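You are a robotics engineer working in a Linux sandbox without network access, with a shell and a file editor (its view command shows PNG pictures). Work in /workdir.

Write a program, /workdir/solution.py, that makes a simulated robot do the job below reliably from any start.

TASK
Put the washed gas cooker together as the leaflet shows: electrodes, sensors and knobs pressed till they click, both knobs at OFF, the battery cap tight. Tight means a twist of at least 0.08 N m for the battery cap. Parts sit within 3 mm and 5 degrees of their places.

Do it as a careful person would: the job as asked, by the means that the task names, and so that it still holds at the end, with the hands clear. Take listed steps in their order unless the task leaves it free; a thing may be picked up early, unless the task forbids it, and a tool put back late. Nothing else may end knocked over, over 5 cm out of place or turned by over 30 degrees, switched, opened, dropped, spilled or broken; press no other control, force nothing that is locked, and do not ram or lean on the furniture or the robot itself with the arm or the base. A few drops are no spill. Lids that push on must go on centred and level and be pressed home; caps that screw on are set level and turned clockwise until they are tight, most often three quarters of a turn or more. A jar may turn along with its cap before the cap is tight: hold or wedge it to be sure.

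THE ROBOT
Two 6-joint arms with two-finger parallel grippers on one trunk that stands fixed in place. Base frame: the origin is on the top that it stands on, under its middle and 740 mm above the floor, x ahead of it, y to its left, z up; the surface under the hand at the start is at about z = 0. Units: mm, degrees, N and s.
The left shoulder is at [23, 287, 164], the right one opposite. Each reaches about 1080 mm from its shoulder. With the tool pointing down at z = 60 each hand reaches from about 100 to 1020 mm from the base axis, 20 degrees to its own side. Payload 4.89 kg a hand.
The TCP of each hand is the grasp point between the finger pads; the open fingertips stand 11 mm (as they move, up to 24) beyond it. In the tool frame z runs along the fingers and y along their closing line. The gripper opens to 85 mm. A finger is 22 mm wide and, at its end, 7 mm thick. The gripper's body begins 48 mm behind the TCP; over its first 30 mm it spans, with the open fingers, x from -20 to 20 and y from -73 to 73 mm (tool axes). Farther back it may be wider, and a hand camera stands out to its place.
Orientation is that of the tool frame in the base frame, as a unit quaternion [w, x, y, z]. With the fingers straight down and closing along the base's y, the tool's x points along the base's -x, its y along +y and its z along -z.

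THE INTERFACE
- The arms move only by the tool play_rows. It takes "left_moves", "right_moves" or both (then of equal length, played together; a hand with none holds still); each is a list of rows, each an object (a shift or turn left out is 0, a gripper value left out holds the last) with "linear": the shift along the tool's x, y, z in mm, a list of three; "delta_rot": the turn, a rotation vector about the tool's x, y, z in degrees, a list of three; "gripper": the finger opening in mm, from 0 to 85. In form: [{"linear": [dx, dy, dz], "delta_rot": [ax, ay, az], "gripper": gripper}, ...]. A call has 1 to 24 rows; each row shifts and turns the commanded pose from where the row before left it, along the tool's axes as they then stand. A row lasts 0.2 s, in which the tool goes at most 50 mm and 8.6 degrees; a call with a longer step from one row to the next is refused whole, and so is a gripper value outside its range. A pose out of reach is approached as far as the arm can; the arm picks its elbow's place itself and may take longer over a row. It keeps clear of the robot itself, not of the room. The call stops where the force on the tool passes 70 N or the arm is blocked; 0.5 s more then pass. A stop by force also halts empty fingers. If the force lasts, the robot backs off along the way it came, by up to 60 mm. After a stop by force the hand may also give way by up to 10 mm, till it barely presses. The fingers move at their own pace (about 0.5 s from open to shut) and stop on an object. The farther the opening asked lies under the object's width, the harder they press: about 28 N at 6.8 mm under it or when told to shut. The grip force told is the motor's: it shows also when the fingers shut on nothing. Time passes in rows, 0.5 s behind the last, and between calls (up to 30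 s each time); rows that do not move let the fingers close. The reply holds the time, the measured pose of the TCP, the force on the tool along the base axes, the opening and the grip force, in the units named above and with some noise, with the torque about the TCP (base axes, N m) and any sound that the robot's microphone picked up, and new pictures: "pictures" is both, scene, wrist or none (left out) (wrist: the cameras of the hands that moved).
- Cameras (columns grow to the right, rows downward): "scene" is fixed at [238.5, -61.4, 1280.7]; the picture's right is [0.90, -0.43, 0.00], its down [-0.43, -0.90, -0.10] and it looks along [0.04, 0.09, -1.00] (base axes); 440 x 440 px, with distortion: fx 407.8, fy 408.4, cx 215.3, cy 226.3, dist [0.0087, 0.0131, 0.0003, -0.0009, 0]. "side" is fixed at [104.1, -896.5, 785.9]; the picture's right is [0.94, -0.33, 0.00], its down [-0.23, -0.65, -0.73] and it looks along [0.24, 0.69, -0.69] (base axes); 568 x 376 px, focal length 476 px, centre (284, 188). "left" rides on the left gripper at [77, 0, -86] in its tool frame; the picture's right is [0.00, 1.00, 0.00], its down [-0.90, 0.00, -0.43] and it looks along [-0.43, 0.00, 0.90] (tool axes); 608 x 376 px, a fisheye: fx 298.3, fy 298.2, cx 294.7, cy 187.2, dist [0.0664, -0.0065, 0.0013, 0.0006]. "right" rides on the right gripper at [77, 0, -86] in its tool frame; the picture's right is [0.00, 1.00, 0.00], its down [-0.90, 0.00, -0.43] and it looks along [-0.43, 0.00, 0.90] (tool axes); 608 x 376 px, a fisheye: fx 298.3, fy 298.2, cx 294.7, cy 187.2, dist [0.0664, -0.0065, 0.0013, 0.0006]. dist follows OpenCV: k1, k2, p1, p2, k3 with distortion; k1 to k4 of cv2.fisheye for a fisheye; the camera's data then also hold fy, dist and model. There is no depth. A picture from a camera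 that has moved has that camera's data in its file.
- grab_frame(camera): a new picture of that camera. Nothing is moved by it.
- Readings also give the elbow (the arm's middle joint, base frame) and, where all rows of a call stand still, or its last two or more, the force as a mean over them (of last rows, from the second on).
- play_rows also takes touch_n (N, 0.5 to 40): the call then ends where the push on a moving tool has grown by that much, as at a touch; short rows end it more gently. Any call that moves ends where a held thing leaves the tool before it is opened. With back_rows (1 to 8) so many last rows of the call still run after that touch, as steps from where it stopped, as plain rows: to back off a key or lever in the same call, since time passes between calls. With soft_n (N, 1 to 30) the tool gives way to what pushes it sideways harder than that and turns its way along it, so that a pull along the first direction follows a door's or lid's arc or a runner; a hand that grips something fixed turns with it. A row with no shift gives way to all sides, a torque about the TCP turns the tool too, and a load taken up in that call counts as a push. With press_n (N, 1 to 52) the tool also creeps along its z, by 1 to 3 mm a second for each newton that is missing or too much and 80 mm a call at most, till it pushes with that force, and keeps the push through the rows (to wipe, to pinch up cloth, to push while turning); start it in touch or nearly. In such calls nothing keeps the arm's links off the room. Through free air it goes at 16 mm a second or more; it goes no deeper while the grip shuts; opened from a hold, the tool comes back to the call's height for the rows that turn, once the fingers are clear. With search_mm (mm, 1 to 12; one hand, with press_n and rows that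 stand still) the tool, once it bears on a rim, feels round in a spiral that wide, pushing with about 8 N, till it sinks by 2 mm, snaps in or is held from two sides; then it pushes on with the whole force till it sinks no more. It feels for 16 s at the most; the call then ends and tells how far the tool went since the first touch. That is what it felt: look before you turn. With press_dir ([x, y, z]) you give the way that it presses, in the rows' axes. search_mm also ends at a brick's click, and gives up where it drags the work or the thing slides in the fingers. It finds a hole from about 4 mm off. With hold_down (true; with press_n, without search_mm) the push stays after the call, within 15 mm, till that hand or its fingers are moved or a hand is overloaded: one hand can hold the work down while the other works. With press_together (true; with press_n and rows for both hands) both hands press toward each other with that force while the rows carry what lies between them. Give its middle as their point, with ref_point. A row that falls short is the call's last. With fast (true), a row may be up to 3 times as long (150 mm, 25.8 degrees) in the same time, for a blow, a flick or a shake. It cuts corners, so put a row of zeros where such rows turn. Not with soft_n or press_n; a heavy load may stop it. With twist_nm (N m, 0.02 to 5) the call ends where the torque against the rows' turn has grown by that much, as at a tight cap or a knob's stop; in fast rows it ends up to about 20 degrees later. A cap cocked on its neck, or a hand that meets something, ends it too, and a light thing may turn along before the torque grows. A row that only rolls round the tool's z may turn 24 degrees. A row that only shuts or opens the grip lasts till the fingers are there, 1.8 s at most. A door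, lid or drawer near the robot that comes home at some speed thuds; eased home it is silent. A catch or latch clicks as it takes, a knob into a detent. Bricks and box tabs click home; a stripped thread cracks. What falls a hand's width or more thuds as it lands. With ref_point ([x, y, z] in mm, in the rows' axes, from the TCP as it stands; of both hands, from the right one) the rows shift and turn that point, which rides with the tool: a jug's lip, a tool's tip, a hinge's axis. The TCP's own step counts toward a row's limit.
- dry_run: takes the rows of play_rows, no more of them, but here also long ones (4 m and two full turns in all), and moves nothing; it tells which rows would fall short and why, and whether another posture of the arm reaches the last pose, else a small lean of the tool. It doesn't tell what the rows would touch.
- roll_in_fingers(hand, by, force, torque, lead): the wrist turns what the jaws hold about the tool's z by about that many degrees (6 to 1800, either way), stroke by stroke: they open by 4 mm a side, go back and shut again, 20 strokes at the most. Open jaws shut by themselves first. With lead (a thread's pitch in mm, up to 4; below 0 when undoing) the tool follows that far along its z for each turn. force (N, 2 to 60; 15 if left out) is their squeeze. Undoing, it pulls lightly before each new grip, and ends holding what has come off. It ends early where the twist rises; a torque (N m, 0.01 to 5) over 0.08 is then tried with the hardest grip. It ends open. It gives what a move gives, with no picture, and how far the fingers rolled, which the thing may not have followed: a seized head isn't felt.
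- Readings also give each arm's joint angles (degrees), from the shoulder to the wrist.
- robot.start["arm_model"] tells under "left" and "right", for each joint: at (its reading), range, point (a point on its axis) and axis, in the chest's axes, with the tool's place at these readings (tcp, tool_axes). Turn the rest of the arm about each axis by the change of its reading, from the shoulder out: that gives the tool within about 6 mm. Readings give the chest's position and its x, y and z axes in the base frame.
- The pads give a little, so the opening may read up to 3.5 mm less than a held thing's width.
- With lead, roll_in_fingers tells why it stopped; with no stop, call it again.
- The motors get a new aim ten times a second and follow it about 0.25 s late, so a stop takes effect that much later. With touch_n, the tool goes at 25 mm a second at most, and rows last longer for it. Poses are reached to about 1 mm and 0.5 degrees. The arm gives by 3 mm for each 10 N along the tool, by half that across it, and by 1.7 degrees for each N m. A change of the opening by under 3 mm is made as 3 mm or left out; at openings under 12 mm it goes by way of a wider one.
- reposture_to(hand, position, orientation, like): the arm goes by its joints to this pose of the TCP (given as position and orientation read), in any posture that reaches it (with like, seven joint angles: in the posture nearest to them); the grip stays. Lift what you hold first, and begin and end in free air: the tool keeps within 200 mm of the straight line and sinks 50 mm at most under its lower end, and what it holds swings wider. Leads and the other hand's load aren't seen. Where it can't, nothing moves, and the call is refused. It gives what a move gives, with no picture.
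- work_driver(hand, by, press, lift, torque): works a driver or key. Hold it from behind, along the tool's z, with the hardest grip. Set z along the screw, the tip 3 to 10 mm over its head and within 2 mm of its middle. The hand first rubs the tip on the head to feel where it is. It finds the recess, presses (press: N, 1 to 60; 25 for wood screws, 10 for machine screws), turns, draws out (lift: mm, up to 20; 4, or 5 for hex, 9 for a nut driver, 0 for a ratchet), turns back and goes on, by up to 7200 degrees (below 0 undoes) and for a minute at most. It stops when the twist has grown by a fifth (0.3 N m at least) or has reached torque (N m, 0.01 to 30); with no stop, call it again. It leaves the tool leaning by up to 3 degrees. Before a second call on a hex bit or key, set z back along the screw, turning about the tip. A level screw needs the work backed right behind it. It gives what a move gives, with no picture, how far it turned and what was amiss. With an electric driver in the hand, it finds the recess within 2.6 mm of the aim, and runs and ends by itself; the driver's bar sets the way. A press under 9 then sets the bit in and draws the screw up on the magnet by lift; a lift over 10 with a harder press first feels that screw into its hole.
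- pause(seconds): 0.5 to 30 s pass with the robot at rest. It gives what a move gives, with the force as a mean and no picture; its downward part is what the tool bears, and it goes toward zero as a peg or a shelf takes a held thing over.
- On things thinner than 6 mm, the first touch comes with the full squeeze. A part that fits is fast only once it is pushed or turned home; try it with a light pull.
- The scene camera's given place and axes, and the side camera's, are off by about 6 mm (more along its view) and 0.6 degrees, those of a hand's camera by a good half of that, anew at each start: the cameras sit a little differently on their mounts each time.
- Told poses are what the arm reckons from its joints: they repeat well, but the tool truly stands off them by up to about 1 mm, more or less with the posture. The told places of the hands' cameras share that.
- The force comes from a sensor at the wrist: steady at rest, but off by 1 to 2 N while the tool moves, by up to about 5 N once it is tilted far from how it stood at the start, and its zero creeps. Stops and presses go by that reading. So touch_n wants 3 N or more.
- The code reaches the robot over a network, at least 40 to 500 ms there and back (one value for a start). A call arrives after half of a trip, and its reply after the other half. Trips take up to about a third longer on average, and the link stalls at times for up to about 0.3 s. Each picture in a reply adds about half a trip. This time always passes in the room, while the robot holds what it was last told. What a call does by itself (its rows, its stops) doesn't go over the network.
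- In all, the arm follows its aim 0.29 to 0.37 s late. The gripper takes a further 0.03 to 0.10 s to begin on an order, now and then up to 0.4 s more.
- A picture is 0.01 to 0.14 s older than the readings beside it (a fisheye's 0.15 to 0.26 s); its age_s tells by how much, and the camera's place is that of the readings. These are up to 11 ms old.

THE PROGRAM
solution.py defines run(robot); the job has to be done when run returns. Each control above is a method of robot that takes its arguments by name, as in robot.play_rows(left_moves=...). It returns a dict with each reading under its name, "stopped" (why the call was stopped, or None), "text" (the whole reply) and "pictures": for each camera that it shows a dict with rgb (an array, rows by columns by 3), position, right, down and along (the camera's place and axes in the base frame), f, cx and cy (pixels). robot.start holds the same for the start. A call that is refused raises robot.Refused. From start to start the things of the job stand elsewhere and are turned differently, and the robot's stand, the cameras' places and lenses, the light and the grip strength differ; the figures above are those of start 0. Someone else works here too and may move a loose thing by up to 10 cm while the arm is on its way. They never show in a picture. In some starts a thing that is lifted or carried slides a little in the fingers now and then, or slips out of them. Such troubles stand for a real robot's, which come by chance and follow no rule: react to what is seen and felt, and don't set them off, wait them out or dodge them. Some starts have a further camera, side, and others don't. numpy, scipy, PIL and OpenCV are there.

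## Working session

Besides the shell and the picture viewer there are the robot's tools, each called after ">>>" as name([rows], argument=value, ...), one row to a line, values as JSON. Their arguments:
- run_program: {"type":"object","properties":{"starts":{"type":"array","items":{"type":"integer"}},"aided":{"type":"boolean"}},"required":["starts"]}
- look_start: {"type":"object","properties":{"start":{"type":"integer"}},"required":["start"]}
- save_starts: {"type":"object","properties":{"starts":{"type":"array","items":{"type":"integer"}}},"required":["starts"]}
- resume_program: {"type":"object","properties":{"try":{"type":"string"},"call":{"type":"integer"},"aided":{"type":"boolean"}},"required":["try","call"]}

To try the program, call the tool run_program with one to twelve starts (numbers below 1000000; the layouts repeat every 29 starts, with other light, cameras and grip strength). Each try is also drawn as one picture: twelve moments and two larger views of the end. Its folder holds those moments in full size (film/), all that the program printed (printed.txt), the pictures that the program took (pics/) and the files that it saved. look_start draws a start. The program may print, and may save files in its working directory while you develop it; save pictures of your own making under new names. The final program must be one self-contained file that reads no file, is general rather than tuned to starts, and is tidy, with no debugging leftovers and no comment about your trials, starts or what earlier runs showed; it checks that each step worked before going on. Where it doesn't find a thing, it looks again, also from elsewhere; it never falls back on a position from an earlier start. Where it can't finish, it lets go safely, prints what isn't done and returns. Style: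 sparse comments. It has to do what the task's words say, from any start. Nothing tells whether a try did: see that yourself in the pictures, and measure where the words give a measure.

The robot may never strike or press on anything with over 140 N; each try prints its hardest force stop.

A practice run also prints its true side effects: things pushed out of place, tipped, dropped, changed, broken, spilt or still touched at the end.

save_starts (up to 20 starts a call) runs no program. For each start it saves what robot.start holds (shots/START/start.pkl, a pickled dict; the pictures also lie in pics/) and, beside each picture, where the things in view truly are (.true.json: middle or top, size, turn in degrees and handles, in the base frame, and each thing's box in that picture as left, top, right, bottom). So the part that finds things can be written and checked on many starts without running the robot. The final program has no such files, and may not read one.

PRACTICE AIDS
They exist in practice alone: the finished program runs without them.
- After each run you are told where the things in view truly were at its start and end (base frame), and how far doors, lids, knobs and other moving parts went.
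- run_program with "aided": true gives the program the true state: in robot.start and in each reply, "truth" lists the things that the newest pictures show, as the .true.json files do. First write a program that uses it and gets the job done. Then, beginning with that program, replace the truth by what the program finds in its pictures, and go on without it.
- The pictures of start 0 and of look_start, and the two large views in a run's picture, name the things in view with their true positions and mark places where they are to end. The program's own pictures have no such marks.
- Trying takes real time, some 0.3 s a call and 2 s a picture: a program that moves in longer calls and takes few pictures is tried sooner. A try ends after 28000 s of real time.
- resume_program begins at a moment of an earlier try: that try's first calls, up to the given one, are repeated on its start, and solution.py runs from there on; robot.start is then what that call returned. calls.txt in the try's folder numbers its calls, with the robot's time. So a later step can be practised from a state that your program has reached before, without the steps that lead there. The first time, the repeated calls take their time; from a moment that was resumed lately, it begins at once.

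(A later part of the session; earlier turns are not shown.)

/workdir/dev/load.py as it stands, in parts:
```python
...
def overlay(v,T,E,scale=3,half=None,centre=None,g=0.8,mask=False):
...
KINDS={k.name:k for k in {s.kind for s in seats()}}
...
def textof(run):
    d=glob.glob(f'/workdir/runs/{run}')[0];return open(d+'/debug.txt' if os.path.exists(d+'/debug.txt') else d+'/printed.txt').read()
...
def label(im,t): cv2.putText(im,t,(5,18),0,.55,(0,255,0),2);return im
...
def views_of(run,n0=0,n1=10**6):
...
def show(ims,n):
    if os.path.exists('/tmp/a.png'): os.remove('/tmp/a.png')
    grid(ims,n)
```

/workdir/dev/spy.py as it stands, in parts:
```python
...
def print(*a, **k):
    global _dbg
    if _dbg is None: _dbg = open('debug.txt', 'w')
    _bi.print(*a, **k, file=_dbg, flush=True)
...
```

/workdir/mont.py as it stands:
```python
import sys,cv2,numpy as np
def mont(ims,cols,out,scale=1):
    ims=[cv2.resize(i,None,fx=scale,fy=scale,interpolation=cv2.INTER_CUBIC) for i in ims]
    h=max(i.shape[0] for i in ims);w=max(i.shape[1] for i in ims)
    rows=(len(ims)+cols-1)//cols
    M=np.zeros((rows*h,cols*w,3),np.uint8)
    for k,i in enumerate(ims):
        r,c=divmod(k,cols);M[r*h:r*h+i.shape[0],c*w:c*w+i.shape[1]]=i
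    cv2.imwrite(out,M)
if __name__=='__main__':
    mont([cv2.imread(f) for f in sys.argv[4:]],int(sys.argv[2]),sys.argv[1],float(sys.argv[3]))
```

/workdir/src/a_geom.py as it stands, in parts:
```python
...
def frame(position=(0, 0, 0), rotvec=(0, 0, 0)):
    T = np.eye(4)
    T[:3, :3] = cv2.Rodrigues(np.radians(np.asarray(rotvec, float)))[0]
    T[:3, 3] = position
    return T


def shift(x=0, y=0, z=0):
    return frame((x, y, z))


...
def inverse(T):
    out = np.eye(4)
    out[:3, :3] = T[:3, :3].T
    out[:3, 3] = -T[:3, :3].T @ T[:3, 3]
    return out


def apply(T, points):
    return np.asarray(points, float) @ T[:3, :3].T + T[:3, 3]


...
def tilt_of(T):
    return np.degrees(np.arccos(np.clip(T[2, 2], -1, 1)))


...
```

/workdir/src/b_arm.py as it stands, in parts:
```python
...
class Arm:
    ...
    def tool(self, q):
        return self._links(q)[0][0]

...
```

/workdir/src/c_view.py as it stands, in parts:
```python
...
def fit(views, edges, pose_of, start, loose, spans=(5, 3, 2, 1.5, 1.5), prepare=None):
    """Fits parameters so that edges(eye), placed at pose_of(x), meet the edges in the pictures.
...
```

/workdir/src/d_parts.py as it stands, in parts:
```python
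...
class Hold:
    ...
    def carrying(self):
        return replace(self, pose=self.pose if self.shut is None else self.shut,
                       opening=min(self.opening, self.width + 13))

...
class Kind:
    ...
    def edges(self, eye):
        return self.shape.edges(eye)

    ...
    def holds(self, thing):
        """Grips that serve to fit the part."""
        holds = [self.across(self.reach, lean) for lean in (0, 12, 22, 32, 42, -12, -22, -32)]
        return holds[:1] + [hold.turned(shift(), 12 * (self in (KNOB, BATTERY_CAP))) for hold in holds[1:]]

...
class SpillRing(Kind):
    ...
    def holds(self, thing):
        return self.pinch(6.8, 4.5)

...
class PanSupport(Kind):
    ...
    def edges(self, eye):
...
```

```bash
cd /workdir; cat dev/load.py dev/story.py dev/t31.py dev/t33.py dev/t32.py dev/pics.py dev/t30.py; ls runs data shots | head -150
```

```text
import glob,pickle,json,sys,os,cv2,numpy as np
sys.path.insert(0,'/workdir')
from mont import mont
for _f in sorted(glob.glob('/workdir/src/*.py')): exec(compile(open(_f).read(),_f,'exec'))
def pk(f): return pickle.load(open(f,'rb'))
def bgr(a): return np.ascontiguousarray(a[...,::-1])
def tool_of(rd,h):
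    M=np.eye(4);M[:3,:3]=Rotation.from_quat(np.roll(rd[h+'_orientation'],-1)).as_matrix();M[:3,3]=rd[h+'_position'];return M
def oldview(l,mount=np.zeros(6)):
    v=View(l[2],mount,tool_of(l[3],l[1]));v.hide_fingers(l[3][l[1]+'_width']);return v
def overlay(v,T,E,scale=3,half=None,centre=None,g=0.8,mask=False):
    uv=v.project(apply(T,E[:,:3]))
    im=v.rgb.copy()
    if mask: im[v.free==0]=im[v.free==0]*.6+[0,0,90]
    c=np.round(uv.mean(0) if centre is None else v.project(np.array(centre,float))).astype(int)
    if half:
        hx,hy=half if isinstance(half,tuple) else (half,half)
        im=cv2.copyMakeBorder(im,400,400,400,400,0);c=np.clip(c,0,[607,375]);im=im[c[1]+400-hy:c[1]+400+hy,c[0]+400-hx:c[0]+400+hx];uv=uv-c+[hx,hy]
    im=(255*(im/max(1,im.max()))**g).astype(np.uint8)
    im=cv2.resize(bgr(im),None,fx=scale,fy=scale,interpolation=cv2.INTER_CUBIC)
    for p in uv: cv2.circle(im,tuple(np.round(((p+.5)*scale-.5)*8).astype(int).clip(-30000,30000)),8,(0,255,0),-1,cv2.LINE_AA,3)
    return cv2.rotate(im,cv2.ROTATE_180)
def freefit(views,model,P,names,spans=(5,3,2,1.5,1.5,1.5),mount=None):
    # model(P,eye_world)->world edges ; fit the named dims
    x=np.array([P[n] for n in names],float)
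    def px(x):
        Q=dict(P);Q.update(zip(names,x));out=[]
        for v in views:
            if mount: v.remount(np.array([Q[mount+str(i)] for i in range(6)]))
            out.append(model(Q,v.eye))
        return out
    for span in spans:
        sh=px(x);f=[seek_edges(v,s[:,:3],s[:,3:],span) for v,s in zip(views,sh)]
        uv,n,off,w0,seen=(np.concatenate(a) for a in zip(*f))
        J=[]
        for d in np.eye(len(x))*.02:
            s2=px(x+d);J.append(((np.vstack([v.project(s[:,:3]) for v,s in zip(views,s2)])-uv)*n).sum(1)/.02)
        J=np.clip(np.array(J).T,-30,30);st=np.zeros(len(x))
        for sc in (1,.5,.3,.3):
            w=w0/(1+((off-J@st)/(sc*span))**2)**2
            st=np.linalg.solve(J.T*w@J+np.eye(len(x))*.3,J.T*w@off)
        x=x+st
    px(x);P.update(zip(names,x));r=off-J@st
    print('met',round((w0*(abs(r)<1)).sum()/seen.sum(),2),'rms',round(np.sqrt((w*r*r).sum()/w.sum()),2),' '.join(f'{n}={P[n]:.2f}' for n in names))
def place(T,E): return np.hstack([apply(T,E[:,:3]),E[:,3:]@T[:3,:3].T])
def circ(r,z,c=(0,0),n=40): return circle(r,z,c,n)
def cont(rims,eye,c=(0,0),n=40,hole=False):
    circles=np.array([circle(r,z,c,n) for r,z in rims]);sight=circles[...,:3]-eye
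    reach=(sight/-sight[...,2:]*np.cross(circles[...,3:],Z)).sum(-1)
    return circles[np.argmin(reach,0) if hole else np.argmax(reach,0),np.arange(n)]
def seg(a,b,n): 
    a,b=np.array(a,float),np.array(b,float);return np.hstack([a+np.outer((np.arange(n)+.5)/n,b-a),np.tile((b-a)/norm(b-a),(n,1))])
def readlog(run):
    f=open(sorted(glob.glob(f'/workdir/runs/{run}*/log.pkl'),key=len)[0],'rb');out=[]
    while True:
        try: out.append(pickle.load(f))
        except Exception: return out
class FakeRobot:
    def __init__(s,start): s.start=start
def logviews(L,mounts=None):
    rdg=dict(L[0][2]);fr=FakeRobot(L[0][2]);H={s:Hand(fr,s,rdg) for s in('left','right')};H['left'].other,H['right'].other=H['right'],H['left']
    out=[]
    for n,(name,kw,r,tag) in enumerate(L):
        H['left'].note(r)
        for c in r.get('pictures',{}):
            if c in H:
                if mounts: H[c].mount=mounts[c]
                v=H[c].view(r);v.side=c;v.n=n;v.tag=tag;v.width=H[c].width;out.append(v)
    return out
def unproj(v,uv,z):
    from scipy.optimize import least_squares
    g=v.eye+v.pose[:3,2]*(z-v.eye[2])/v.pose[2,2]
    return least_squares(lambda p:v.project(np.array([*p,z]))-uv,g[:2]).x
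def why(job,hand,T,w,thing,landing=True):
    q=hand.arm.joints(T)
    if q is None: return 'no ik'
    room=job.room(hand,thing,True);tb=hand_balls(w);near,far,hb=hand.arm.balls(q,tb)
    c=[room.clearance(hb[:,i:i+1],landing)[0] for i in range(len(tb))];i=int(np.argmin(c))
    links=np.concatenate([near,far],1);links[...,3]+=8
    own=np.concatenate([near[:,:8],hand.arm.column[None]],1)
    return f'q={q.round()} hand {c[i]:.1f} ball {tb[i].round()} at {hb[0,i,:3].round(1)} links {room.clearance(links)[0]:.0f} own {ball_gap(hb,own)[0]-22:.0f} {ball_gap(far[:,5:],own)[0]-20:.0f} {ball_gap(hb[:,1:4],far[:,:9])[0]-12:.0f}'
def truth_of(s):
    out={}
    for f in sorted(glob.glob(f'/workdir/shots/{s%29}/**/*.true.json',recursive=True)):
        d=json.load(open(f));d=d if isinstance(d,list) else d.get('things',d)
        for t in d: out[(t['name'],tuple(t['centre']))]=t
    return list(out.values())
def true_cooker(s):
    t=[t for t in truth_of(s) if 'cooker' in t['name']][0]
    return upright(*t['centre'][:2],61.4,wrap(t['yaw']+90,180))@shift(x=-7.7)
def startviews(st):
    rdg=dict(st);fr=FakeRobot(st);H={s:Hand(fr,s,rdg) for s in('left','right')};H['left'].other,H['right'].other=H['right'],H['left']
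    vs=[H[s].view(st) for s in H]
    for c in('scene','side'):
        if c in st['pictures']:
            v=View(st['pictures'][c]);v.hide_balls(np.vstack([h.balls() for h in H.values()]+[MAST]));vs.append(v)
    return vs
def survey_data(run):
    d=glob.glob(f'/workdir/runs/{run}')[0];L=readlog(run);st=pk(d+'/state.pkl')
    V=logviews(L,{s:st[s][1] for s in st});C=[st[s][0] for s in st][-1]
    return [v for v in V if v.n>0],C
def data(s):
    C,D=pk(f'/workdir/data/{s}.pkl');V=[]
    for d in D:
        v=View.__new__(View);v.__dict__.update(d);v.rgb=v.rgb.astype(np.float32);V.append(v)
    return C,V
def datasets(): return sorted(int(os.path.basename(f)[:-4]) for f in glob.glob('/workdir/data/*.pkl'))
KINDS={k.name:k for k in {s.kind for s in seats()}}
def kind_of(n): return KINDS.get({'ignition battery':'battery','white spark electrode':'spark electrode','copper flame sensor':'flame sensor'}.get(n,n))
def mosaic(C,V,pitch=1.0,low=None,high=None,z=3):
    ch=Chart(low or (0,C[1,3]-620),high or (780,C[1,3]+620),pitch);best=np.zeros(ch.xy.shape[:2]);im=np.zeros(best.shape+(3,))
    for v in V:
        v=v.without(apply(C,BODY));rgb,free=ch.picture(v,z);q=free*1000./norm(ch.points(5)-v.eye);q[q<1000/520]=0
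        m=q>best;im[m]=rgb[m];best[m]=q[m]
    return ch,bgr(im.astype(np.uint8))
def offline_bench(s,C):
    b=Bench(FakeRobot(pk(f'/workdir/shots/{s%29}/start.pkl')));b.cooker=C
    for h in b.hands: h.calibrated=True
    return b
import re
def textof(run):
    d=glob.glob(f'/workdir/runs/{run}')[0];return open(d+'/debug.txt' if os.path.exists(d+'/debug.txt') else d+'/printed.txt').read()
def mounts_of(run):
    M={'left':np.zeros(6),'right':np.zeros(6)}
    for l in textof(run).split('\n'):
        if l.startswith('calibrated'): M[l.split()[1]]=np.array(re.findall(r'\[([^\]]*)\]',l)[1].split(),float)
    return M
def grid(ims,n,f='/tmp/a.png'):
    ims=list(ims)
    while len(ims)%n: ims.append(ims[0]*0)
    cv2.imwrite(f,np.vstack([np.hstack(ims[i:i+n]) for i in range(0,len(ims),n)]))
def label(im,t): cv2.putText(im,t,(5,18),0,.55,(0,255,0),2);return im
KINDS['rack']=RACK
def bench_from_log(run):
    tx=textof(run).split('\n');s=int(run.split('start')[1]);C=true_cooker(s);b=offline_bench(s,C)
    for l in tx:
        if l.startswith('=='): break
        if l.startswith('  found'):
            k=KINDS[l[8:l.index('[')].strip()];m=np.array(re.findall(r'\[([^\]]*)\]',l)[0].split(),float);a=float(l.split(']')[1].split()[0])
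            T=upright(*m,a)@shift(-k.shape.height/2)@LYING if isinstance(k,Rod) and m[2]<15 else upright(*m[:2],round(m[2]-k.shape.height/2)*(isinstance(k,Rod)),a)
            b.add(Thing(k,T))
    return b
def why(b,hand,T,w,thing,landing=True):
    q=hand.arm.joints(T)
    if q is None: return 'no ik'
    room=b.room(hand,thing,True);tb=hand_balls(w);near,far,hb=hand.arm.balls(q,tb)
    c=[room.clearance(hb[:,i:i+1],landing)[0] if tb[i,3]>0 or i%4==0 else 99 for i in range(len(tb))];i=int(np.argmin(c))
    links=np.concatenate([near,far],1);links[:,2:,3]+=8;links[:,:4,2]+=90
    own=np.concatenate([near[:,:8],hand.arm.column[None]],1)
    return f'q={q.round()} hand {c[i]:.1f} ball {tb[i].round()} at {hb[0,i,:3].round(1)} links {room.clearance(links)[0]:.0f} own {ball_gap(hb,own)[0]-22:.0f} {ball_gap(far[:,5:],own)[0]-20:.0f} {ball_gap(hb[:,1:4],far[:,:9])[0]-12:.0f}'
def best_why(b,thing,holds,poses,n=3):
    for hand in b.hands:
        room=b.room(hand,thing,True);rows=[]
        for h in holds:
            for P in poses:
                q=hand.arm.joints(P@h.pose)
                if q is not None: rows.append((arm_clearance(hand.arm,q[None],np.vstack([hand_balls(h.width),hand_balls(h.opening)[4:]]),room,True)[0],h,P))
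        for c,h,P in sorted(rows,key=lambda r:-r[0])[:n]: print('  ',hand.side,round(c,1),'cost',round(h.cost,1),why(b,hand,P@h.pose,h.opening,thing))
def states_of(run):
    f=open(glob.glob(f'/workdir/runs/{run}')[0]+'/states.pkl','rb');out=[]
    while True:
        try: out.append(pickle.load(f))
        except Exception: return out
def recalibrate(run,L=None):
    # mounts for logs, with the present camera model
    d=glob.glob(f'/workdir/runs/{run}')[0]
    if os.path.exists(d+'/mounts.pkl'): return pk(d+'/mounts.pkl')
    V=[v for v in logviews(L or readlog(run)) if v.n>0];C=states_of(run)[0][3]['cooker'];M={}
    for s in('left','right'):
        vs=[v for v in V if v.side==s][:3]
        def prepare(x):
            for v in vs: v.remount(x[4:])
        x,met,seen=fit(vs,cooker_edges,lambda x:C@upright(*x[:4]),np.zeros(10),(5,5,.4,2,3,3,4,.4,.4,.4),(10,8,6,4,3,2,2,1.5),prepare)
        M[s]=x[4:];print(s,x.round(2),round(met,2))
    pickle.dump(M,open(d+'/mounts.pkl','wb'));return M
def hold_from_log(kind,line,lying):
    cost=float(line.split(']')[1].split()[0]);rv=np.array(re.findall(r'\[([^\]]*)\]',line)[1].split(),float)
    z=frame(rotvec=rv)[:3,:3]
    hs=kind.holds(Thing(kind,LYING if lying else shift()))
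    hs=[h for h in hs if abs(h.cost-cost)<.06]
    return hs[0] if lying else min(hs,key=lambda h:norm(h.pose[2,:3]-z[2]))
def inhand_views(run):
    L=readlog(run);V={v.n:v for v in logviews(L,recalibrate(run,L))};tx=textof(run).split('\n');out=[]
    for l in tx:
        if l.startswith('=='): n0=int(l.split('#')[1].split()[0]);kind=KINDS[' '.join(l.split('#')[0].split()[2:-1])];first=True
        if l.startswith('  plan'): pl=l
        if l.startswith('  in hand') and first:
            first=False;m=np.array(re.findall(r'\[([^\]]*)\]',pl)[0].split(),float)
            h=hold_from_log(kind,pl,isinstance(kind,Rod) and m[2]<12)
            v=V[sorted(k for k in V if k>n0 and abs(V[k].width-h.width)<2.5)[0]];out.append((kind,h,v))
    return out
def bench_at(run,k=-1):
    n,t,i,st=states_of(run)[k];L0=pickle.load(open(glob.glob(f'/workdir/runs/{run}')[0]+'/log.pkl','rb'))
    b=Bench(FakeRobot(L0[2]));b.cooker,b.span=st['cooker'],st['span']
    b.things=[Thing(KINDS[a],*r) for a,*r in st['things']]
    for s,j in zip(b.seats,st['seats']): s.thing=None if j is None else b.things[j]
    for h,r in zip(b.hands,st['hands']): h.mount,h.calibrated=r[:2]
    return b,b.seats[i]
def hunts_of(run):
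    f=open(glob.glob(f'/workdir/runs/{run}')[0]+'/hunts.pkl','rb');out=[]
    while True:
        try: out.append(pickle.load(f))
        except Exception: return out
def bench_of(run,st):
    L0=pickle.load(open(glob.glob(f'/workdir/runs/{run}')[0]+'/log.pkl','rb'))
    b=Bench(FakeRobot(L0[2]));b.cooker,b.span=st['cooker'],st['span']
    b.things=[Thing(KINDS[a],*r) for a,*r in st['things']]
    for s,j in zip(b.seats,st['seats']): s.thing=None if j is None else b.things[j]
    for h,r in zip(b.hands,st['hands']): h.mount,h.calibrated=r[:2]
    return b
def views_of(run,n0=0,n1=10**6):
    st=states_of(run)[0][3];M={s:h[0] for s,h in zip(('left','right'),st['hands'])}
    f=open(glob.glob(f'/workdir/runs/{run}')[0]+'/log.pkl','rb');L=[]
    while len(L)<=n1:
        try: e=pickle.load(f)
        except Exception: break
        if 0<len(L)<n0: e[2]['pictures']={}
        L.append(e)
    return [v for v in logviews(L,M) if v.n>=max(n0,1)]
def crop(v,p,half=(80,60),scale=2,text=''):
    return label(overlay(v,frame(p),np.zeros((1,3)),scale,half),text or str(v.n))
def show(ims,n):
    if os.path.exists('/tmp/a.png'): os.remove('/tmp/a.png')
    grid(ims,n)
import sys,re,glob
def vec(l,i=0): return re.findall(r'\[([^\[\]]*)\]',l)[i].split()
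def iv(l,i=0): return ','.join(str(round(float(a))) for a in vec(l,i))
for run in sys.argv[1:]:
  for d in sorted(glob.glob('/workdir/runs/'+run),key=lambda s:int(s.split('start')[1])):
    print('#####',d.split('/')[-1]);rows=[];first=False
    for l in open(d+'/debug.txt'):
        l=l.rstrip()
        if l.startswith('=='):
            m=l.split('#');rows.append([m[0].split()[1],m[0].split()[-2][:5],m[1].split()[0],[]]);continue
        if not rows:
            if l.startswith('  missing') and '[]' not in l: print(l)
            continue
        o=rows[-1][3]
        if l.startswith('  plan'): o.append(l.split()[1][0].upper()+l.split()[2][0]+('/t'+l.split('tilt')[1].split()[0] if l.split('tilt')[1].split()[0] not in('0','90') else '')+('>'+l.split()[-1] if l.split()[-1] not in('0','90') else ''))
        elif l.startswith('  look'):
            m=l.split(']')[2].split()[0]
            if m=='None' or float(m)<.42: o.append('look'+m)
        elif l.startswith('  INJECT'): o.append('INJ')
        elif 'left the tool' in l: o.append('DROP')
        elif 'passes' in l or 'blocked' in l: o.append('STOP')
        elif l.startswith('  hunt'): first=True;o.append('ex' if 'examine' in l else 'COMB');comb='comb' in l.split()[1]
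        elif l.startswith('  fallen?') and first and not comb: first=False;o[-1]+='('+iv(l)+' t'+l.split('tilt')[1].split()[0]+' '+l.split('tilt')[1].split()[1]+')'
        elif l.startswith('  missing'): o.append('srch'+('' if '[]' in l else '!'))
        elif l.startswith('  pressed'):
            if abs(float(vec(l)[2]))>3 and l.endswith('False') and rows[-1][0]!='19': o.append('pr'+vec(l)[2])
        elif l.startswith('  searched'): o.append('sp'+vec(l)[2])
        elif l.startswith('  seen at'): o.append('seen'+l.split()[-1])
        elif l.startswith('  pushed'): o.append('push'+l[-5:].strip()[0])
        elif l.startswith('  seated'): o.append('ok' if float(l.split()[-2])>.42 else 'ok?'+l.split()[-2])
        elif l.startswith('  set down'): o.append('sd')
        elif l.startswith('  COOKER'): o.append('CM')
        elif l.startswith('SKIP'): o.append('SKIP')
        elif not l.startswith((' ','END')): o.append('<'+l.split(': ')[-1].replace('there is ','').replace('it slipped out of the fingers','slip').replace('no room to grip it','room').replace('was stopped on its way','stop').replace('the left arm ','').replace('the right arm ','')[:22]+'>')
    last=None;out=[]
    for i,k,n,o in rows:
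        if i!=last: out.append([f'{i} {k} #{n}:'])
        t=' '.join(o);t=re.sub(r'(INJ|DROP) <(stop|slip)>',r'\1',t)
        out[-1].append(t);last=i
    for o in out:
        t=' | '.join(o[1:])
        if not re.fullmatch(r'((S[lr] sd|[DS][lr]) \| )*D[lr] ok',t): print(o[0],t[:420])
import sys,time; sys.path.insert(0,'/workdir/dev')
from load import *
def job_at(run,k=-1):
    b,seat=bench_at(run,k);j=Job.__new__(Job);j.bench=b;j.scout=Scout(b);j.tracker=Tracker(b);j.planner=Planner(b);j.tracker.hunt=lambda t:None
    return j,seat
def tryit(j,seat):
    t0=time.time()
    try: j.plan=j.choose(seat)
    except Trouble as e: print('  TROUBLE',e)
    print('   t',round(time.time()-t0,1))
if __name__=='__main__':
    for run in('017_start3','017_start5'):
        j,seat=job_at(run);print(run,seat.kind.name);tryit(j,seat)
    S=states_of('017_start1')
    for k,(n,t,i,st) in enumerate(S):
        if i in(4,6,8,10,12,14,17,19) and S[k-1][2]!=i:
            for name,att in(('over',turn(Y,180)),('side',turn(Y,90)),('lean',turn(Y,40))):
                j,seat=job_at('017_start1',k);ts=[t for t in j.bench.loose if t.kind is seat.kind]
                for t in ts[1:]: j.bench.things.remove(t)
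                t=ts[0];t.pose=shift(*t.middle[:2])@t.kind.laid(att);print(seat.kind.name,name);tryit(j,seat)
    j,seat=job_at('017_start1',-1)
    for s in j.bench.seats:
        if s.kind.clicks:
            top=shift(z=s.kind.shape.height);holds=[Hold(top@facing(0,l)@shift(y=3.5,z=-fingertip(0)),0,0,abs(l)) for l in(0,8,-8)]
            print(s.kind.name,[round(p.cost,1) for p in j.planner.picks(s.thing,None,holds,1)])
import sys; sys.path.insert(0,'/workdir/dev')
from t31 import *
def case(run,n):
    S=states_of(run);k=max(i for i,s in enumerate(S) if s[0]<=n);return job_at(run,k)
if __name__=='__main__':
  for a in sys.argv[1:]:
    run,n=a.split(':');j,seat=case(run,int(n));b=j.bench;print(a,seat.kind.name,[h.calibrated for h in b.hands],b.hands[0].arm.base.round())
    for t in b.loose:
        if t.kind is seat.kind:
            print(' ',t.middle.round(),'head',round(heading_of(t.pose[:3,2])),'picks',len(j.planner.picks(t,None,t.kind.shifting_holds(t),5)));best_why(b,t,t.kind.shifting_holds(t),t.turned(),1)
import sys; sys.path.insert(0,'/workdir/dev')
from load import *
ims=[]
for a in sys.argv[1:]:
    run,n0,p=a.split(':');p=np.array(p.split(','),float);n0=int(n0)
    V=[v for v in views_of(run,n0,n0+14) if v.shows(p[None])[0]]
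    V=sorted(V,key=lambda v:norm(v.eye-p))[:2]
    ims+=[crop(v,p,(70,55),2,f'{run[9:]}:{v.n}') for v in V]
show(ims,4)
import sys; sys.path.insert(0,'/workdir/dev')
from load import *
run=sys.argv[1]; ns=[int(a) for a in sys.argv[3].split(',')]; mode=sys.argv[2]
L=readlog(run); ims=[]
for n in ns:
    n2=next(k for k in range(n,len(L)) if L[k][2].get('pictures'))
    for c,p in L[n2][2]['pictures'].items():
        im=cv2.rotate(bgr(p['rgb']),cv2.ROTATE_180)
        im=(255*(im/255.)**0.75).astype(np.uint8)
        if mode=='z': im=cv2.resize(im[90:300,190:440],None,fx=1.7,fy=1.7,interpolation=cv2.INTER_CUBIC)
        ims.append(label(im.copy(),f'{n2} {L[n2][3]}'))
if os.path.exists('/tmp/a.png'): os.remove('/tmp/a.png')
grid(ims,3 if mode=='z' else 2)
import sys,time; sys.path.insert(0,'/workdir/dev')
from load import *
run=sys.argv[1];kind=KINDS[sys.argv[2]];p=np.array(sys.argv[3].split(','),float);n0=int(sys.argv[4])
V=[v for v in logviews(readlog(run),recalibrate(run)) if v.n>=n0 and v.shows(p[None])[0]]
V=sorted(V,key=lambda v:norm(v.eye-p))[:4]
b,seat=bench_at(run);print([(v.n,(v.eye-p).round()) for v in V])
tr=Tracker(b);t0=time.time();F=tr.fallen(kind,V,p[:2]+[30,-20]);print(time.time()-t0)
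if os.path.exists('/tmp/a.png'): os.remove('/tmp/a.png')
t=F[0];grid([label(overlay(tr.unexplained(v),t.pose,kind.edges(apply(inverse(t.pose),v.eye)),2.5,(100,75),mask=True),str(v.n)) for v in V],2)
data:
0.pkl
1.pkl
10.pkl
11.pkl
12.pkl
13.pkl
2.pkl
20.pkl
3.pkl
4.pkl
5.pkl
6.pkl
7.pkl
8.pkl
9.pkl
things0.pk
things1.pk
things10.pk
things11.pk
things12.pk
things13.pk
things2.pk
things20.pk
things3.pk
things4.pk
things5.pk
things6.pk
things7.pk
things8.pk
things9.pk

runs:
003_start0
004_start0
005_start0
006_start0
007_start0
008_start0
009_start0
010_start0
011_start0
012_start0
013_start0
014_start0
014_start20
014_start8
014_start9
015_start1
015_start10
015_start11
015_start12
015_start13
015_start2
015_start3
015_start4
015_start5
015_start6
015_start7
015_start9
016_start1
016_start2
016_start3
016_start4
016_start5
016_start6
017_start1
017_start2
017_start3
017_start4
017_start5
017_start6
018_start10
018_start11
018_start12
018_start13
018_start14
018_start15
018_start16
018_start3
018_start5
018_start7
018_start8
018_start9

shots:
0
1
10
11
12
13
14
15
16
17
18
19
2
20
21
22
23
24
25
26
27
28
3
4
5
6
7
8
9
```

```bash
cd /workdir; time python3 dev/t33.py 018_start7:60 018_start9:44 018_start9:430 018_start12:100 018_start13:86 018_start15:48 2>&1 | cut -c1-220; python3 dev/story.py '018_start13' '018_start8' '018_start11' | cut -c1-300
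```

```text
018_start7:60 flame sensor [True, True] [ 60. 420. 164.]
  [434. 217.   4.] head -3 picks 0
   left -15.7 cost 7.5 q=[  9.  10. 134. 144.  90.  97.] hand -15.6 ball [  0. -40. -41.  22.] at [474.7 220.1  64.6] links 65 own 247 142 85
   right -15.7 cost 7.5 q=[ 49.  44.  77. 121.  90. 142.] hand -15.6 ball [  0.  40. -41.  22.] at [474.7 220.1  64.6] links 65 own 434 245 75
  [ 86. -47.   4.] head -124 picks 0
   left -1.4 cost 18.0 q=[ 55.  16. 127. 130.  63.  62.] hand -1.4 ball [  0.  34. -25.  20.] at [ 96.6 -10.6  48.8] links 68 own 265 166 127
   right -1.4 cost 18.0 q=[  51.    9.  132.  118.   71. -144.] hand -1.4 ball [  0. -34. -25.  20.] at [ 96.6 -10.6  48.8] links 68 own 199 150 114
018_start9:44 flame sensor [True, True] [ 60. 420. 164.]
  [165. 479.   4.] head -90 picks 0
   left -5.1 cost 20.4 q=[-66.  -7. 151. 104. 104. -16.] hand 12.1 ball [  0. -27.  10.   6.] at [186.8 462.4  18.1] links 46 own 3 59 51
   right -16.8 cost 20.4 q=[ 64.  60.  62. 138.  51. 115.] hand -15.7 ball [  0. -34. -25.  20.] at [160.7 435.8  44.1] links -17 own 454 259 118
018_start9:430 battery [True, True] [ 60. 420. 164.]
  [122. 567.   6.] head -141 picks 0
   left -12.4 cost 18.0 q=[-103.  -14.  152.  110.   99.  163.] hand 12.2 ball [ 0. 28.  9.  6.] at [150.7 563.6  18.2] links 108 own 37 51 67
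   right -99.9 cost 6.0 q=[  84.   78.   20.  120.  111. -139.] hand -25.3 ball [ -44.    0. -100.   26.] at [ 47.5 506.7  90.7] links -100 own 483 284 78
018_start12:100 flame sensor [True, True] [ 60. 420. 164.]
  [287.  32.   4.] head 86 picks 0
   left 0.2 cost 7.5 q=[  43.   12.  131.  143.   90. -141.] hand 0.2 ball [  0. -40. -41.  22.] at [284.7  72.3  64.6] links 68 own 279 156 99
   right 0.2 cost 7.5 q=[ 48.  18. 122. 140.  90.  52.] hand 0.2 ball [  0.  40. -41.  22.] at [284.7  72.3  64.6] links 68 own 328 182 106
  [480. 291.   8.] head 5 picks 0
   left 0.5 cost 9.0 q=[   8.   14.  131.  149.  106. -139.] hand 2.3 ball [  0. -30. -25.  20.] at [466.8 307.2  58.1] links 71 own 288 155 83
   right 0.5 cost 9.0 q=[  48.   49.   73.  137.   84. -164.] hand 2.3 ball [  0. -30. -25.  20.] at [466.8 307.2  58.1] links 71 own 449 249 94
018_start13:86 spark electrode [True, True] [ 60. 420. 164.]
  [247. 262.   4.] head 98 picks 0
   left -3.4 cost 15.0 q=[ 14. -11. 150. 125.  96. 157.] hand 1.9 ball [ 11. -19.  12.   0.] at [262.5 273.4  13.1] links 70 own 91 60 69
   right -3.4 cost 15.0 q=[ 59.  38.  89. 129.  75. -84.] hand 1.9 ball [ 11. -19.  12.   0.] at [262.5 273.4  13.1] links 27 own 432 232 96
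  [199. 240.   4.] head 43 picks 5
   left 10.3 cost 15.0 q=[  13.  -19.  154.  121.   87. -170.] hand 11.8 ball [  0. -27.  10.   6.] at [195.5 266.8  17.8] links 89 own 44 35 88
   right -5.8 cost 18.0 q=[ 62.  33. 114. 175.  77. -23.] hand -5.8 ball [ -44.    0. -100.   26.] at [198.6 223.4 135.4] links 11 own 398 201 81
018_start15:48 flame sensor [True, True] [ 60. 420. 164.]
  [ 221. -113.    4.] head -93 picks 0
   left -1.7 cost 7.5 q=[  60.   24.  113.  137.   90. -123.] hand -1.6 ball [ 11. -21.  11.   0.] at [227.6 -92.5  12.6] links 60 own 384 202 105
   right -1.7 cost 7.5 q=[ 40.  -1. 146. 146.  90.  43.] hand -1.7 ball [-11.  28.  11.   0.] at [228.  -85.5  12.6] links 96 own 152 79 101
##### 018_start13
0 senso #34: Dl pr-5.6 seen0.51 ok pushT
1 senso #55: Sl sd | Dl pr-6.6 seen0.66 ok pushT
2 elect #86: Sl | Sl INJ | ex(161,232,4 t90 0.61) ex(247,265,4 t90 0.56) <room> | ex(161,232,4 t90 0.57) <room> | ex(247,265,4 t90 0.66) <room> | ex(162,232,4 t90 0.56) <room> | ex(247,265,4 t90 0.61) <room> | ex(162,232,4 t90 0.6) <room> | ex(247,265,4 t90 0.61) <room> | ex(161,232,4 t90 0.59) <roo
3 elect #157: ex(247,265,4 t90 0.62) <room> | ex(162,232,4 t90 0.57) <room> | ex(247,265,4 t90 0.58) <room> | ex(161,232,4 t90 0.66) <room> | ex(247,265,4 t90 0.59) <room> | ex(162,232,4 t90 0.64) <room> | ex(247,265,4 t90 0.61) <room> | ex(161,232,4 t90 0.58) <room> | ex(247,265,4 t90 0.62) <room> 
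5 ring #235: Dl INJ | ex(370,-84,15 t10 0.61) Sl/t10 sd ex(130,106,7 t0 0.66) | Dl ok
10 cap #326: Dl ok ex(490,290,95 t0 0.56)
12 suppo #352: Dl INJ | ex(637,315,84 t90 0.29) ex(628,187,82 t90 0.17) COMB ex(578,176,82 t63 0.23) ex(618,170,73 t90 0.25) Dl pr10.5 sp6.8 pr9.8 sp2.7 ok
13 suppo #407: <it had to be sought> SKIP
15 bezel #420: Dl pr-4.3 ok ex(364,84,66 t0 0.58)
##### 018_start8
3 elect #89: Sl look0.33 ex(301,263,20 t70 0.33) ex(315,184,74 t0 0.31) COMB ex(199,345,13 t73 0.43) <it is not in the hand> | ex(140,288,23 t13 0.34) ex(204,345,25 t60 0.55) <room> | Sl/t60 look0.25 ex(141,290,26 t16 0.36) ex(205,345,23 t61 0.64) | Sl/t61 look0.18 ex(142,290,30 t11 0.43) ex(227,181
5 ring #244: Dl INJ | ex(456,-174,39 t49 0.62) Sl/t49 sd ex(390,-256,7 t0 0.71) | Dl ok
6 head #287: Dr INJ | ex(556,4,72 t0 0.69) Dr ok
7 head #312: Dr look0.24 srch | Dl ok
9 ring #342: Dl DROP | ex(391,-406,6 t0 0.73) Dl ok
10 cap #365: Dr INJ | ex(463,54,73 t12 0.79) Sr/t12 sd ex(471,-235,7 t0 0.83) | Dr ok ex(474,167,94 t0 0.39)
12 suppo #420: Dl INJ | ex(496,198,72 t6 0.54) Dl/t6 pr4.8 sp3.2 ok
14 bezel #462: Dl INJ | ex(126,114,4 t0 0.76) Dl ok
18 knob #524: Dl | Dl INJ | ex(168,-34,22 t61 0.38) ex(162,-31,12 t0 0.71) Dl ok
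##### 018_start11
0 senso #33: Dl INJ | ex(82,107,4 t90 0.78) ex(83,147,4 t90 0.72) Sl | ex(82,108,4 t90 0.78) <room> | Sl sd | Dl seen0.54 ok pushT
1 senso #90: Sl INJ | ex(182,61,4 t90 0.59) Dl seen0.45 ok pushT
2 elect #124: Sl sd | Dl INJ | ex(568,361,97 t6 0.35) ex(498,306,72 t90 0.72) Sl look0.14 ex(497,306,72 t90 0.66) | Sl look0.16 sd | Dl seen0.72 ok pushT
3 elect #191: Sl INJ | ex(305,235,7 t63 0.54) ex(315,302,67 t82 0.26) COMB ex(632,366,17 t11 0.55) <room> | ex(637,403,24 t7 0.49) <room> | ex(641,388,27 t12 0.44) <room> | ex(633,366,17 t8 0.52) <room> | ex(636,259,28 t13 0.45) ex(639,384,23 t114 0.53) <room> | ex(639,401,26 t6 0.5) <room> | ex(634
5 ring #322: Dl INJ | ex(479,58,80 t15 0.68) Sl/t15 sd ex(369,-184,7 t0 0.66) | Dl INJ | ex(463,27,73 t0 0.71) Dl ok
10 cap #432: Dl pr3.4 sp3.6 ok
real	0m44.640s
user	0m44.568s
sys	0m0.082s
```

```bash
cd /workdir; for r in 018_start3 018_start12 018_start16; do echo "## $r"; awk '/^== /{p=($0 ~ /spill ring/)} p' runs/$r/debug.txt | grep -v "fallen?\|cooker\|look\|hunt" | cut -c1-150 | head -50; done
```

```text
## 018_start3
== 4 large spill ring 0 # 184 741.7
  plan direct left [329. 339.   7.] tilt 0 0 5 85 [  76. -132.  -49.] 25.4 [468. 107.  61.] 0
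  at [-0.4  0.1 -0.4] [ 0.4 -1.9  0.9]
  shut [ 0.   0.1 -0.1] [ 1.1 -2.1  0.7] 5.3
   #190 play_rows {'touch_n': 10} stopped in row 9 (left hand): the held thing left the tool; the commanded pose is now the measured one 
  lifted [ 0.4 -1.7  0.8] 0.0 40
large spill ring: it slipped out of the fingers
== 4 large spill ring 1 # 190 755.1
  LOST at [326. 340.  39.]
  plan direct left [324. 342.   7.] tilt 0 0 5 85 [  70. -136.  -51.] 25.3 [468. 107.  61.] 0
  at [ 0.  -0.  -0.4] [ 0.8 -2.2  1.2]
  shut [0.5 0.  0. ] [ 0.7 -2.6  1.2] 5.5
  lifted [ 0.4 -1.7  0.2] 5.5 51
  in hand [ 0.4 -0.1 -1.2] 0.52 slid [-0.7 -0.3 -2.4] 0.61 5.5
   #205 play_rows {'touch_n': 4} stopped in row 13 (left hand): the force on the tool changed by as much as was asked; the commanded pose now l 
  down [ 0.2 -0.2  2.7] [ 1.7 -3.1 -1.1] 5.5 False
  pressed [ 0.  -0.3  0.1] [-1.7 -1.5  5.8] 5.5 False
  seated [-1.1 -0.4  0.8] [0.9 1.3 0. ] 0.64 0.92
== 5 small spill ring 0 # 208 836.6
  plan direct left [ 363. -301.    7.] tilt 0 1 5 85 [ -91. -118.   44.] 27.3 [475. -98.  61.] 0
  at [-0.6 -0.2 -0.9] [-1.  -1.1  1.3]
  shut [-0.2 -0.4 -0.4] [-0.1 -1.6  1.7] 5.5
  lifted [-1.3 -1.6 -0.3] 5.5 51
  INJECT row 11 of 13
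small spill ring: it slipped out of the fingers
== 5 small spill ring 1 # 217 856.8
  LOST at [475. -98. 132.]
## 018_start12
== 4 large spill ring 0 # 312 1619.9
  plan direct right [341. 323.   7.] tilt 0 0 5 85 [  76. -132.  -49.] 26.6 [477. 104.  62.] 0
  at [-0.9  0.   0.1] [ 0.  -1.1  0.8]
  shut [-1.  -0.1 -0.2] [-0.3 -0.9  1. ] 5.6
  lifted [ 0.2 -0.7 -0.4] 5.6 50
   #319 play_rows {'pictures': 'wrist'} stopped in row 8 (right hand): the held thing left the tool; the commanded pose is now the measured one {'hear
large spill ring: the right arm was stopped on its way
== 4 large spill ring 1 # 319 1637.3
  LOST at [377. 304. 126.]
  plan direct right [375. 298.   7.] tilt 0 0 5 85 [  94. -115.  -43.] 33.3 [477. 104.  62.] 0
  at [ 0.   0.1 -0.2] [-0.4 -1.2  1.5]
  shut [0.2 0.1 0.1] [-0.4 -0.9  1.3] 5.6
  lifted [-0.6 -0.8  0.6] 5.6 50
  INJECT row 3 of 23
large spill ring: the right arm was stopped on its way
== 4 large spill ring 2 # 332 1703.9
  LOST at [374. 302. 151.]
  plan direct left [395. 300.   7.] tilt 0 1 5 22 [-26. 161. -60.] 41.3 [477. 104.  62.] 0
  at [ 0.6 -0.1 -0.4] [0.4 0.5 0.4]
  shut [ 0.2  0.2 -0.5] [0.5 0.4 0.5] 5.3
  lifted [ 0.9  0.1 -0.8] 5.3 50
  in hand [ 0.7  0.5 -0.5] 0.3 slid [-0.2  0.1 -7.2] 0.42 5.3
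   #348 play_rows {'touch_n': 4} stopped in row 13 (left hand): the force on the tool changed by as much as was asked; the commanded pose now l 
  down [0.2 0.  1. ] [0.3 0.2 1.8] 5.3 False
  pressed [0.1 0.  1.2] [-0.3  0.   6.8] 5.3 False
  seated [-0.5 -0.2  0.1] [-0.4  1.3  0. ] 0.55 0.79
== 5 small spill ring 0 # 351 1789.8
  plan direct left [ 327. -299.    7.] tilt 0 0 5 85 [135.  36.  14.] 26.7 [ 477. -102.   62.] 0
  at [-0.3 -0.8 -0.1] [ 0.  -0.1  0.5]
  shut [ 0.3 -0.4  0.4] [0.4 0.3 0.3] 6.0
  lifted [ 0.5  0.1 -0.4] 5.6 51
  INJECT row 15 of 21
small spill ring: the left arm was stopped on its way
== 5 small spill ring 1 # 360 1813.7
  LOST at [ 464. -134.  160.]
  plan shift left [ 464. -128.   76.] tilt 10 1 5 85 [  5. 161. -56.] 52.9 [370. 320.   0.] 0
  at [-0.4 -0.1  0. ] [0.6 0.5 1. ]
  shut [-0.   0.  -0.1] [1.  1.  0.3] 6.0
  lifted [ 0.6  0.4 -0.5] 6.0 50
   #375 play_rows {'touch_n': 3} stopped in row 9 (left hand): the force on the tool changed by as much as was asked; the commanded pose now li 
  set down [ 0.7 -0.1 -0.9] [-1.2 -0.4  0.3] 6.0
== 5 small spill ring 2 # 381 1907.0
  plan direct left [371. 320.   7.] tilt 0 0 5 85 [  75. -133.  -50.] 25.9 [ 477. -102.   62.] 0
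  at [-0.3 -0.3 -0.1] [-1.  -0.9 -0.6]
  shut [ 0.3 -0.5 -0.2] [-0.7 -0.9 -1.4] 5.6
  lifted [-1.2 -0.5 -1.9] 5.6 51
  in hand [ 0.8 -0.  -0.4] 0.28 slid [ 0.7 -0.3 -8. ] 0.38 4.8
   #390 play_rows {'touch_n': 4} stopped in row 13 (left hand): the force on the tool changed by as much as was asked; the commanded pose now l 
  down [-0.5 -0.8  7.6] [-1.8 -3.4  1.7] 4.8 False
  pressed [-0.5 -0.8  7.5] [-3.5 -3.6  5.5] 4.8 False
## 018_start16
== 4 large spill ring 0 # 260 1087.0
  plan direct right [413. 338.   7.] tilt 0 0 5 85 [  76. -132.  -49.] 26.9 [489. 105.  61.] 0
  at [-0.5  0.9 -0.6] [-1.5  0.4  0.3]
  shut [-0.8  0.5 -0.5] [-1.6  0.   0.1] 5.3
  lifted [-2.7  0.4 -0.5] 5.3 50
  INJECT row 3 of 18
   #267 play_rows {} None {'heard': 'thud'}
large spill ring: the right arm was stopped on its way
== 4 large spill ring 1 # 268 1104.0
  LOST at [415. 339. 140.]
  plan direct right [427. 331.   7.] tilt 0 0 5 85 [  70. -137.  -51.] 33.6 [489. 105.  61.] 0
  at [-0.2  0.1 -0.9] [-1.7  0.1  0.2]
  shut [-0.   0.6 -0.5] [-1.6  0.2  0. ] 5.3
   #280 play_rows {'touch_n': 10} stopped in row 7 (right hand): the held thing left the tool; the commanded pose is now the measured one 
  lifted [-1.8  0.4 -0.6] 0.0 29
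large spill ring: it slipped out of the fingers
== 4 large spill ring 2 # 280 1165.5
  LOST at [424. 334.  27.]
  plan direct right [421. 336.   7.] tilt 0 0 5 85 [  73. -134.  -50.] 26.9 [489. 105.  61.] 0
  at [ 0.   0.2 -0.1] [-1.4  0.6  0.5]
  shut [-0.   0.2 -0.1] [-1.2  0.6  0.1] 5.5
  lifted [-1.7  0.5 -0.9] 5.5 50
   #292 play_rows {'pictures': 'wrist'} stopped in row 7 (right hand): the held thing left the tool; the commanded pose is now the measured one {'hear
large spill ring: the right arm was stopped on its way
== 4 large spill ring 3 # 292 1230.0
  LOST at [440. 326. 133.]
  plan direct left [474. 283.   7.] tilt 0 1 5 22 [-28. 160. -60.] 41.1 [489. 105.  61.] 0
  at [-0.  -0.2 -0.3] [-0.4  0.4  1. ]
  shut [-0.2 -0.2  0.4] [-0.3 -0.1  1. ] 5.5
  lifted [-0.5  0.1 -0.5] 5.5 51
  in hand [ 0.1 -0.   0.3] 0.26 slid [-0.4  0.  -7.1] 0.35 5.5
   #308 play_rows {'touch_n': 4} stopped in row 13 (left hand): the force on the tool changed by as much as was asked; the commanded pose now l 
  down [0.6 0.4 1.6] [-0.4  0.4  1.8] 5.5 False
  pressed [0.6 0.3 1.8] [-0.7  0.1  3.9] 5.5 False
  seated [-0.7  0.5  0.8] [1.3 0.1 0. ] 0.54 0.8
== 5 small spill ring 0 # 311 1311.4
  plan direct left [ 397. -351.    7.] tilt 0 1 5 85 [ -60. -144.   54.] 26.7 [ 492. -101.   61.] 0
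  at [ 0.2  0.2 -0. ] [ 0.8 -0.8  0.9]
  shut [0.1 0.  0.1] [ 1.  -0.9  0.5] 5.5
  lifted [ 0.4 -0.7  0.1] 5.5 50
  INJECT row 5 of 12
small spill ring: the left arm was stopped on its way
== 5 small spill ring 1 # 319 1327.7
  LOST at [ 459. -254.  122.]
  plan direct right [ 447. -267.    7.] tilt 0 0 5 85 [ 21. 163.  61.] 27.8 [ 492. -101.   61.] 0
  at [-0.3  0.1  0.5] [ 0.1 -0.7 -0.2]
  shut [-0.4  0.2 -0.1] [ 0.4 -0.4 -0.3] 6.4
  lifted [ 0.3 -1.5 -2.1] 6.0 50
  in hand [-0.3 -0.1 -0.3] 0.3 slid [-0.2  0.4 -2.8] 0.38 6.0
   #335 play_rows {'touch_n': 4} stopped in row 13 (right hand): the force on the tool changed by as much as was asked; the commanded pose now  
```

```bash
cd /workdir; cat > dev/t34.py <<'E'
import sys; sys.path.insert(0,'/workdir/dev')
from load import *
# in-hand tilt of the spill ring about the grip
ims=[]
for run in sorted(glob.glob('/workdir/runs/01[678]_start*')):
    run=run.split('/')[-1]
    tx=textof(run).split('\n');jobs=[]
    for l in tx:
        if l.startswith('=='): n0=int(l.split('#')[1].split()[0]);name=' '.join(l.split('#')[0].split()[2:-1]);first=True
        if l.startswith('  plan'): pl=l
        if l.startswith('  in hand') and first and 'spill' in name and 'tilt 0' in pl or (l.startswith('  in hand') and first and 'spill' in name and 'tilt' not in pl):
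            first=False;jobs.append((n0,name,pl))
    for n0,name,pl in jobs:
        kind=KINDS[name];V=[v for v in views_of(run,n0+1,n0+16) if 3<v.width<8]
        if not V: continue
        v=V[0];best=None
        for h in kind.holds(None):
            T=v.tool@inverse(h.carrying.pose)
            if tilt_of(T)>10: continue
            G=shift(y=-(kind.shape.bore+10),z=9)
            for a in (0,-4,-8):
                def pose_of(x): return T@G@frame(x[:3],x[3:])@inverse(G)
                x,met,seen=fit([v],kind.edges,pose_of,[0,0,0,a,0,0],(1,1,1.5,6,4,3))
                if not best or met>best[1]: best=x,met,pose_of(x)
        print(run,n0,name[:5],v.width,best[0].round(1),round(best[1],2))
        if len(ims)<6 and run in('018_start12','018_start16','018_start3'): ims.append(label(overlay(v,best[2],kind.edges(apply(inverse(best[2]),v.eye)),1.3,(190,150)),f'{run} {v.n}'))
show(ims,3)
E
time python3 dev/t34.py
```

```text
Traceback (most recent call last):
  File "/workdir/dev/t34.py", line 14, in <module>
    kind=KINDS[name];V=[v for v in views_of(run,n0+1,n0+16) if 3<v.width<8]
         ~~~~~^^^^^^
KeyError: 'spill ring'

real	0m0.759s
user	0m0.867s
sys	0m0.057s
```

```bash
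cd /workdir; sed -i "s/01\[678\]_start\*/01[78]_start*/" dev/t34.py; grep -h "^== [45] " runs/017_start1/debug.txt | head -3; time python3 dev/t34.py 2>&1 | tail -40
```

```text
== 4 large spill ring 0 # 150 440.7
== 5 small spill ring 0 # 162 467.6
017_start1 150 large 5.2 [-0.2  0.8 -0.1 -0.9  0.9  1.5] 0.69
017_start1 162 small 4.8 [-0.   0.2 -0.7 -1.5 -0.2  0.1] 0.65
017_start4 109 large 4.5 [-0.1  0.1 -1.  -8.2  0.7  0.9] 0.6
017_start5 149 large 5.5 [-0.1  0.9 -1.4 -1.7 -0.4  0.6] 0.67
017_start5 162 small 5.2 [-0.1 -0.4  0.8 -2.8  0.2  0.9] 0.66
017_start6 346 large 4.7 [ 0.1 -0.6 -0.7 -5.7  0.1 -1.1] 0.62
018_start10 357 large 5.8 [-0.1  0.3 -1.3 -0.9  0.2  0.6] 0.65
018_start10 370 small 5.8 [-0.1 -1.6  0.8 -3.5  1.2  1.1] 0.61
018_start11 309 large 6.0 [-0.1 -0.8  1.1 -1.6  1.1  0.9] 0.64
018_start11 361 small 6.5 [-0.4  0.2  0.1 -5.7  1.7  2.9] 0.65
018_start12 332 large 5.3 [-0.  -0.4 -0.4 -4.1 -0.8  0.2] 0.61
018_start12 381 small 4.8 [-0.2  0.1 -1.  -5.1  0.9  1.3] 0.63
018_start12 395 small 6.5 [-0.1 -0.6  0.2 -3.2  0.7  0.9] 0.62
018_start13 223 large 5.2 [-0.1 -0.3 -0.1 -5.1  1.3  0.6] 0.57
018_start13 265 small 6.0 [-0.1  0.6 -1.1 -1.4  0.2  0.7] 0.6
018_start14 309 large 6.1 [-0.  -1.   0.  -4.8  1.8  0.4] 0.56
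018_start14 336 small 5.8 [-0.1 -1.1  0.9 -3.9  0.9  1.2] 0.57
018_start16 292 large 5.5 [-0.   0.2  0.  -4.7  0.6  0.1] 0.55
018_start16 319 small 6.0 [-0.1 -0.6 -0.1 -6.5  0.6  0.7] 0.65
018_start3 190 large 5.5 [ 0.   0.5 -1.2 -0.8 -0.1 -0.1] 0.62
018_start5 176 large 6.0 [-0.1  0.2 -0.8 -1.1  0.4  0.7] 0.63
018_start5 188 small 6.0 [ 0.1 -0.1 -1.5 -0.  -0.8 -0.3] 0.59
018_start7 195 large 5.6 [-0.1  0.4 -1.7 -3.3  1.1  1. ] 0.65
018_start7 211 small 5.6 [-0.  -0.1 -1.4 -1.9 -0.1  0.3] 0.69
018_start8 231 large 5.1 [-0.  -0.1 -0.9 -4.9  0.3  0.3] 0.65
018_start8 274 small 5.6 [-0.  -0.2 -0.4 -0.4 -0.7  0.3] 0.7
018_start9 141 large 5.6 [ 0.   0.2 -1.9 -1.5 -0.2 -0.2] 0.66
018_start9 155 small 5.9 [-0.  -0.1 -0.7 -0.3  0.   0.2] 0.62
real	0m4.444s
user	0m3.528s
sys	0m0.890s
```

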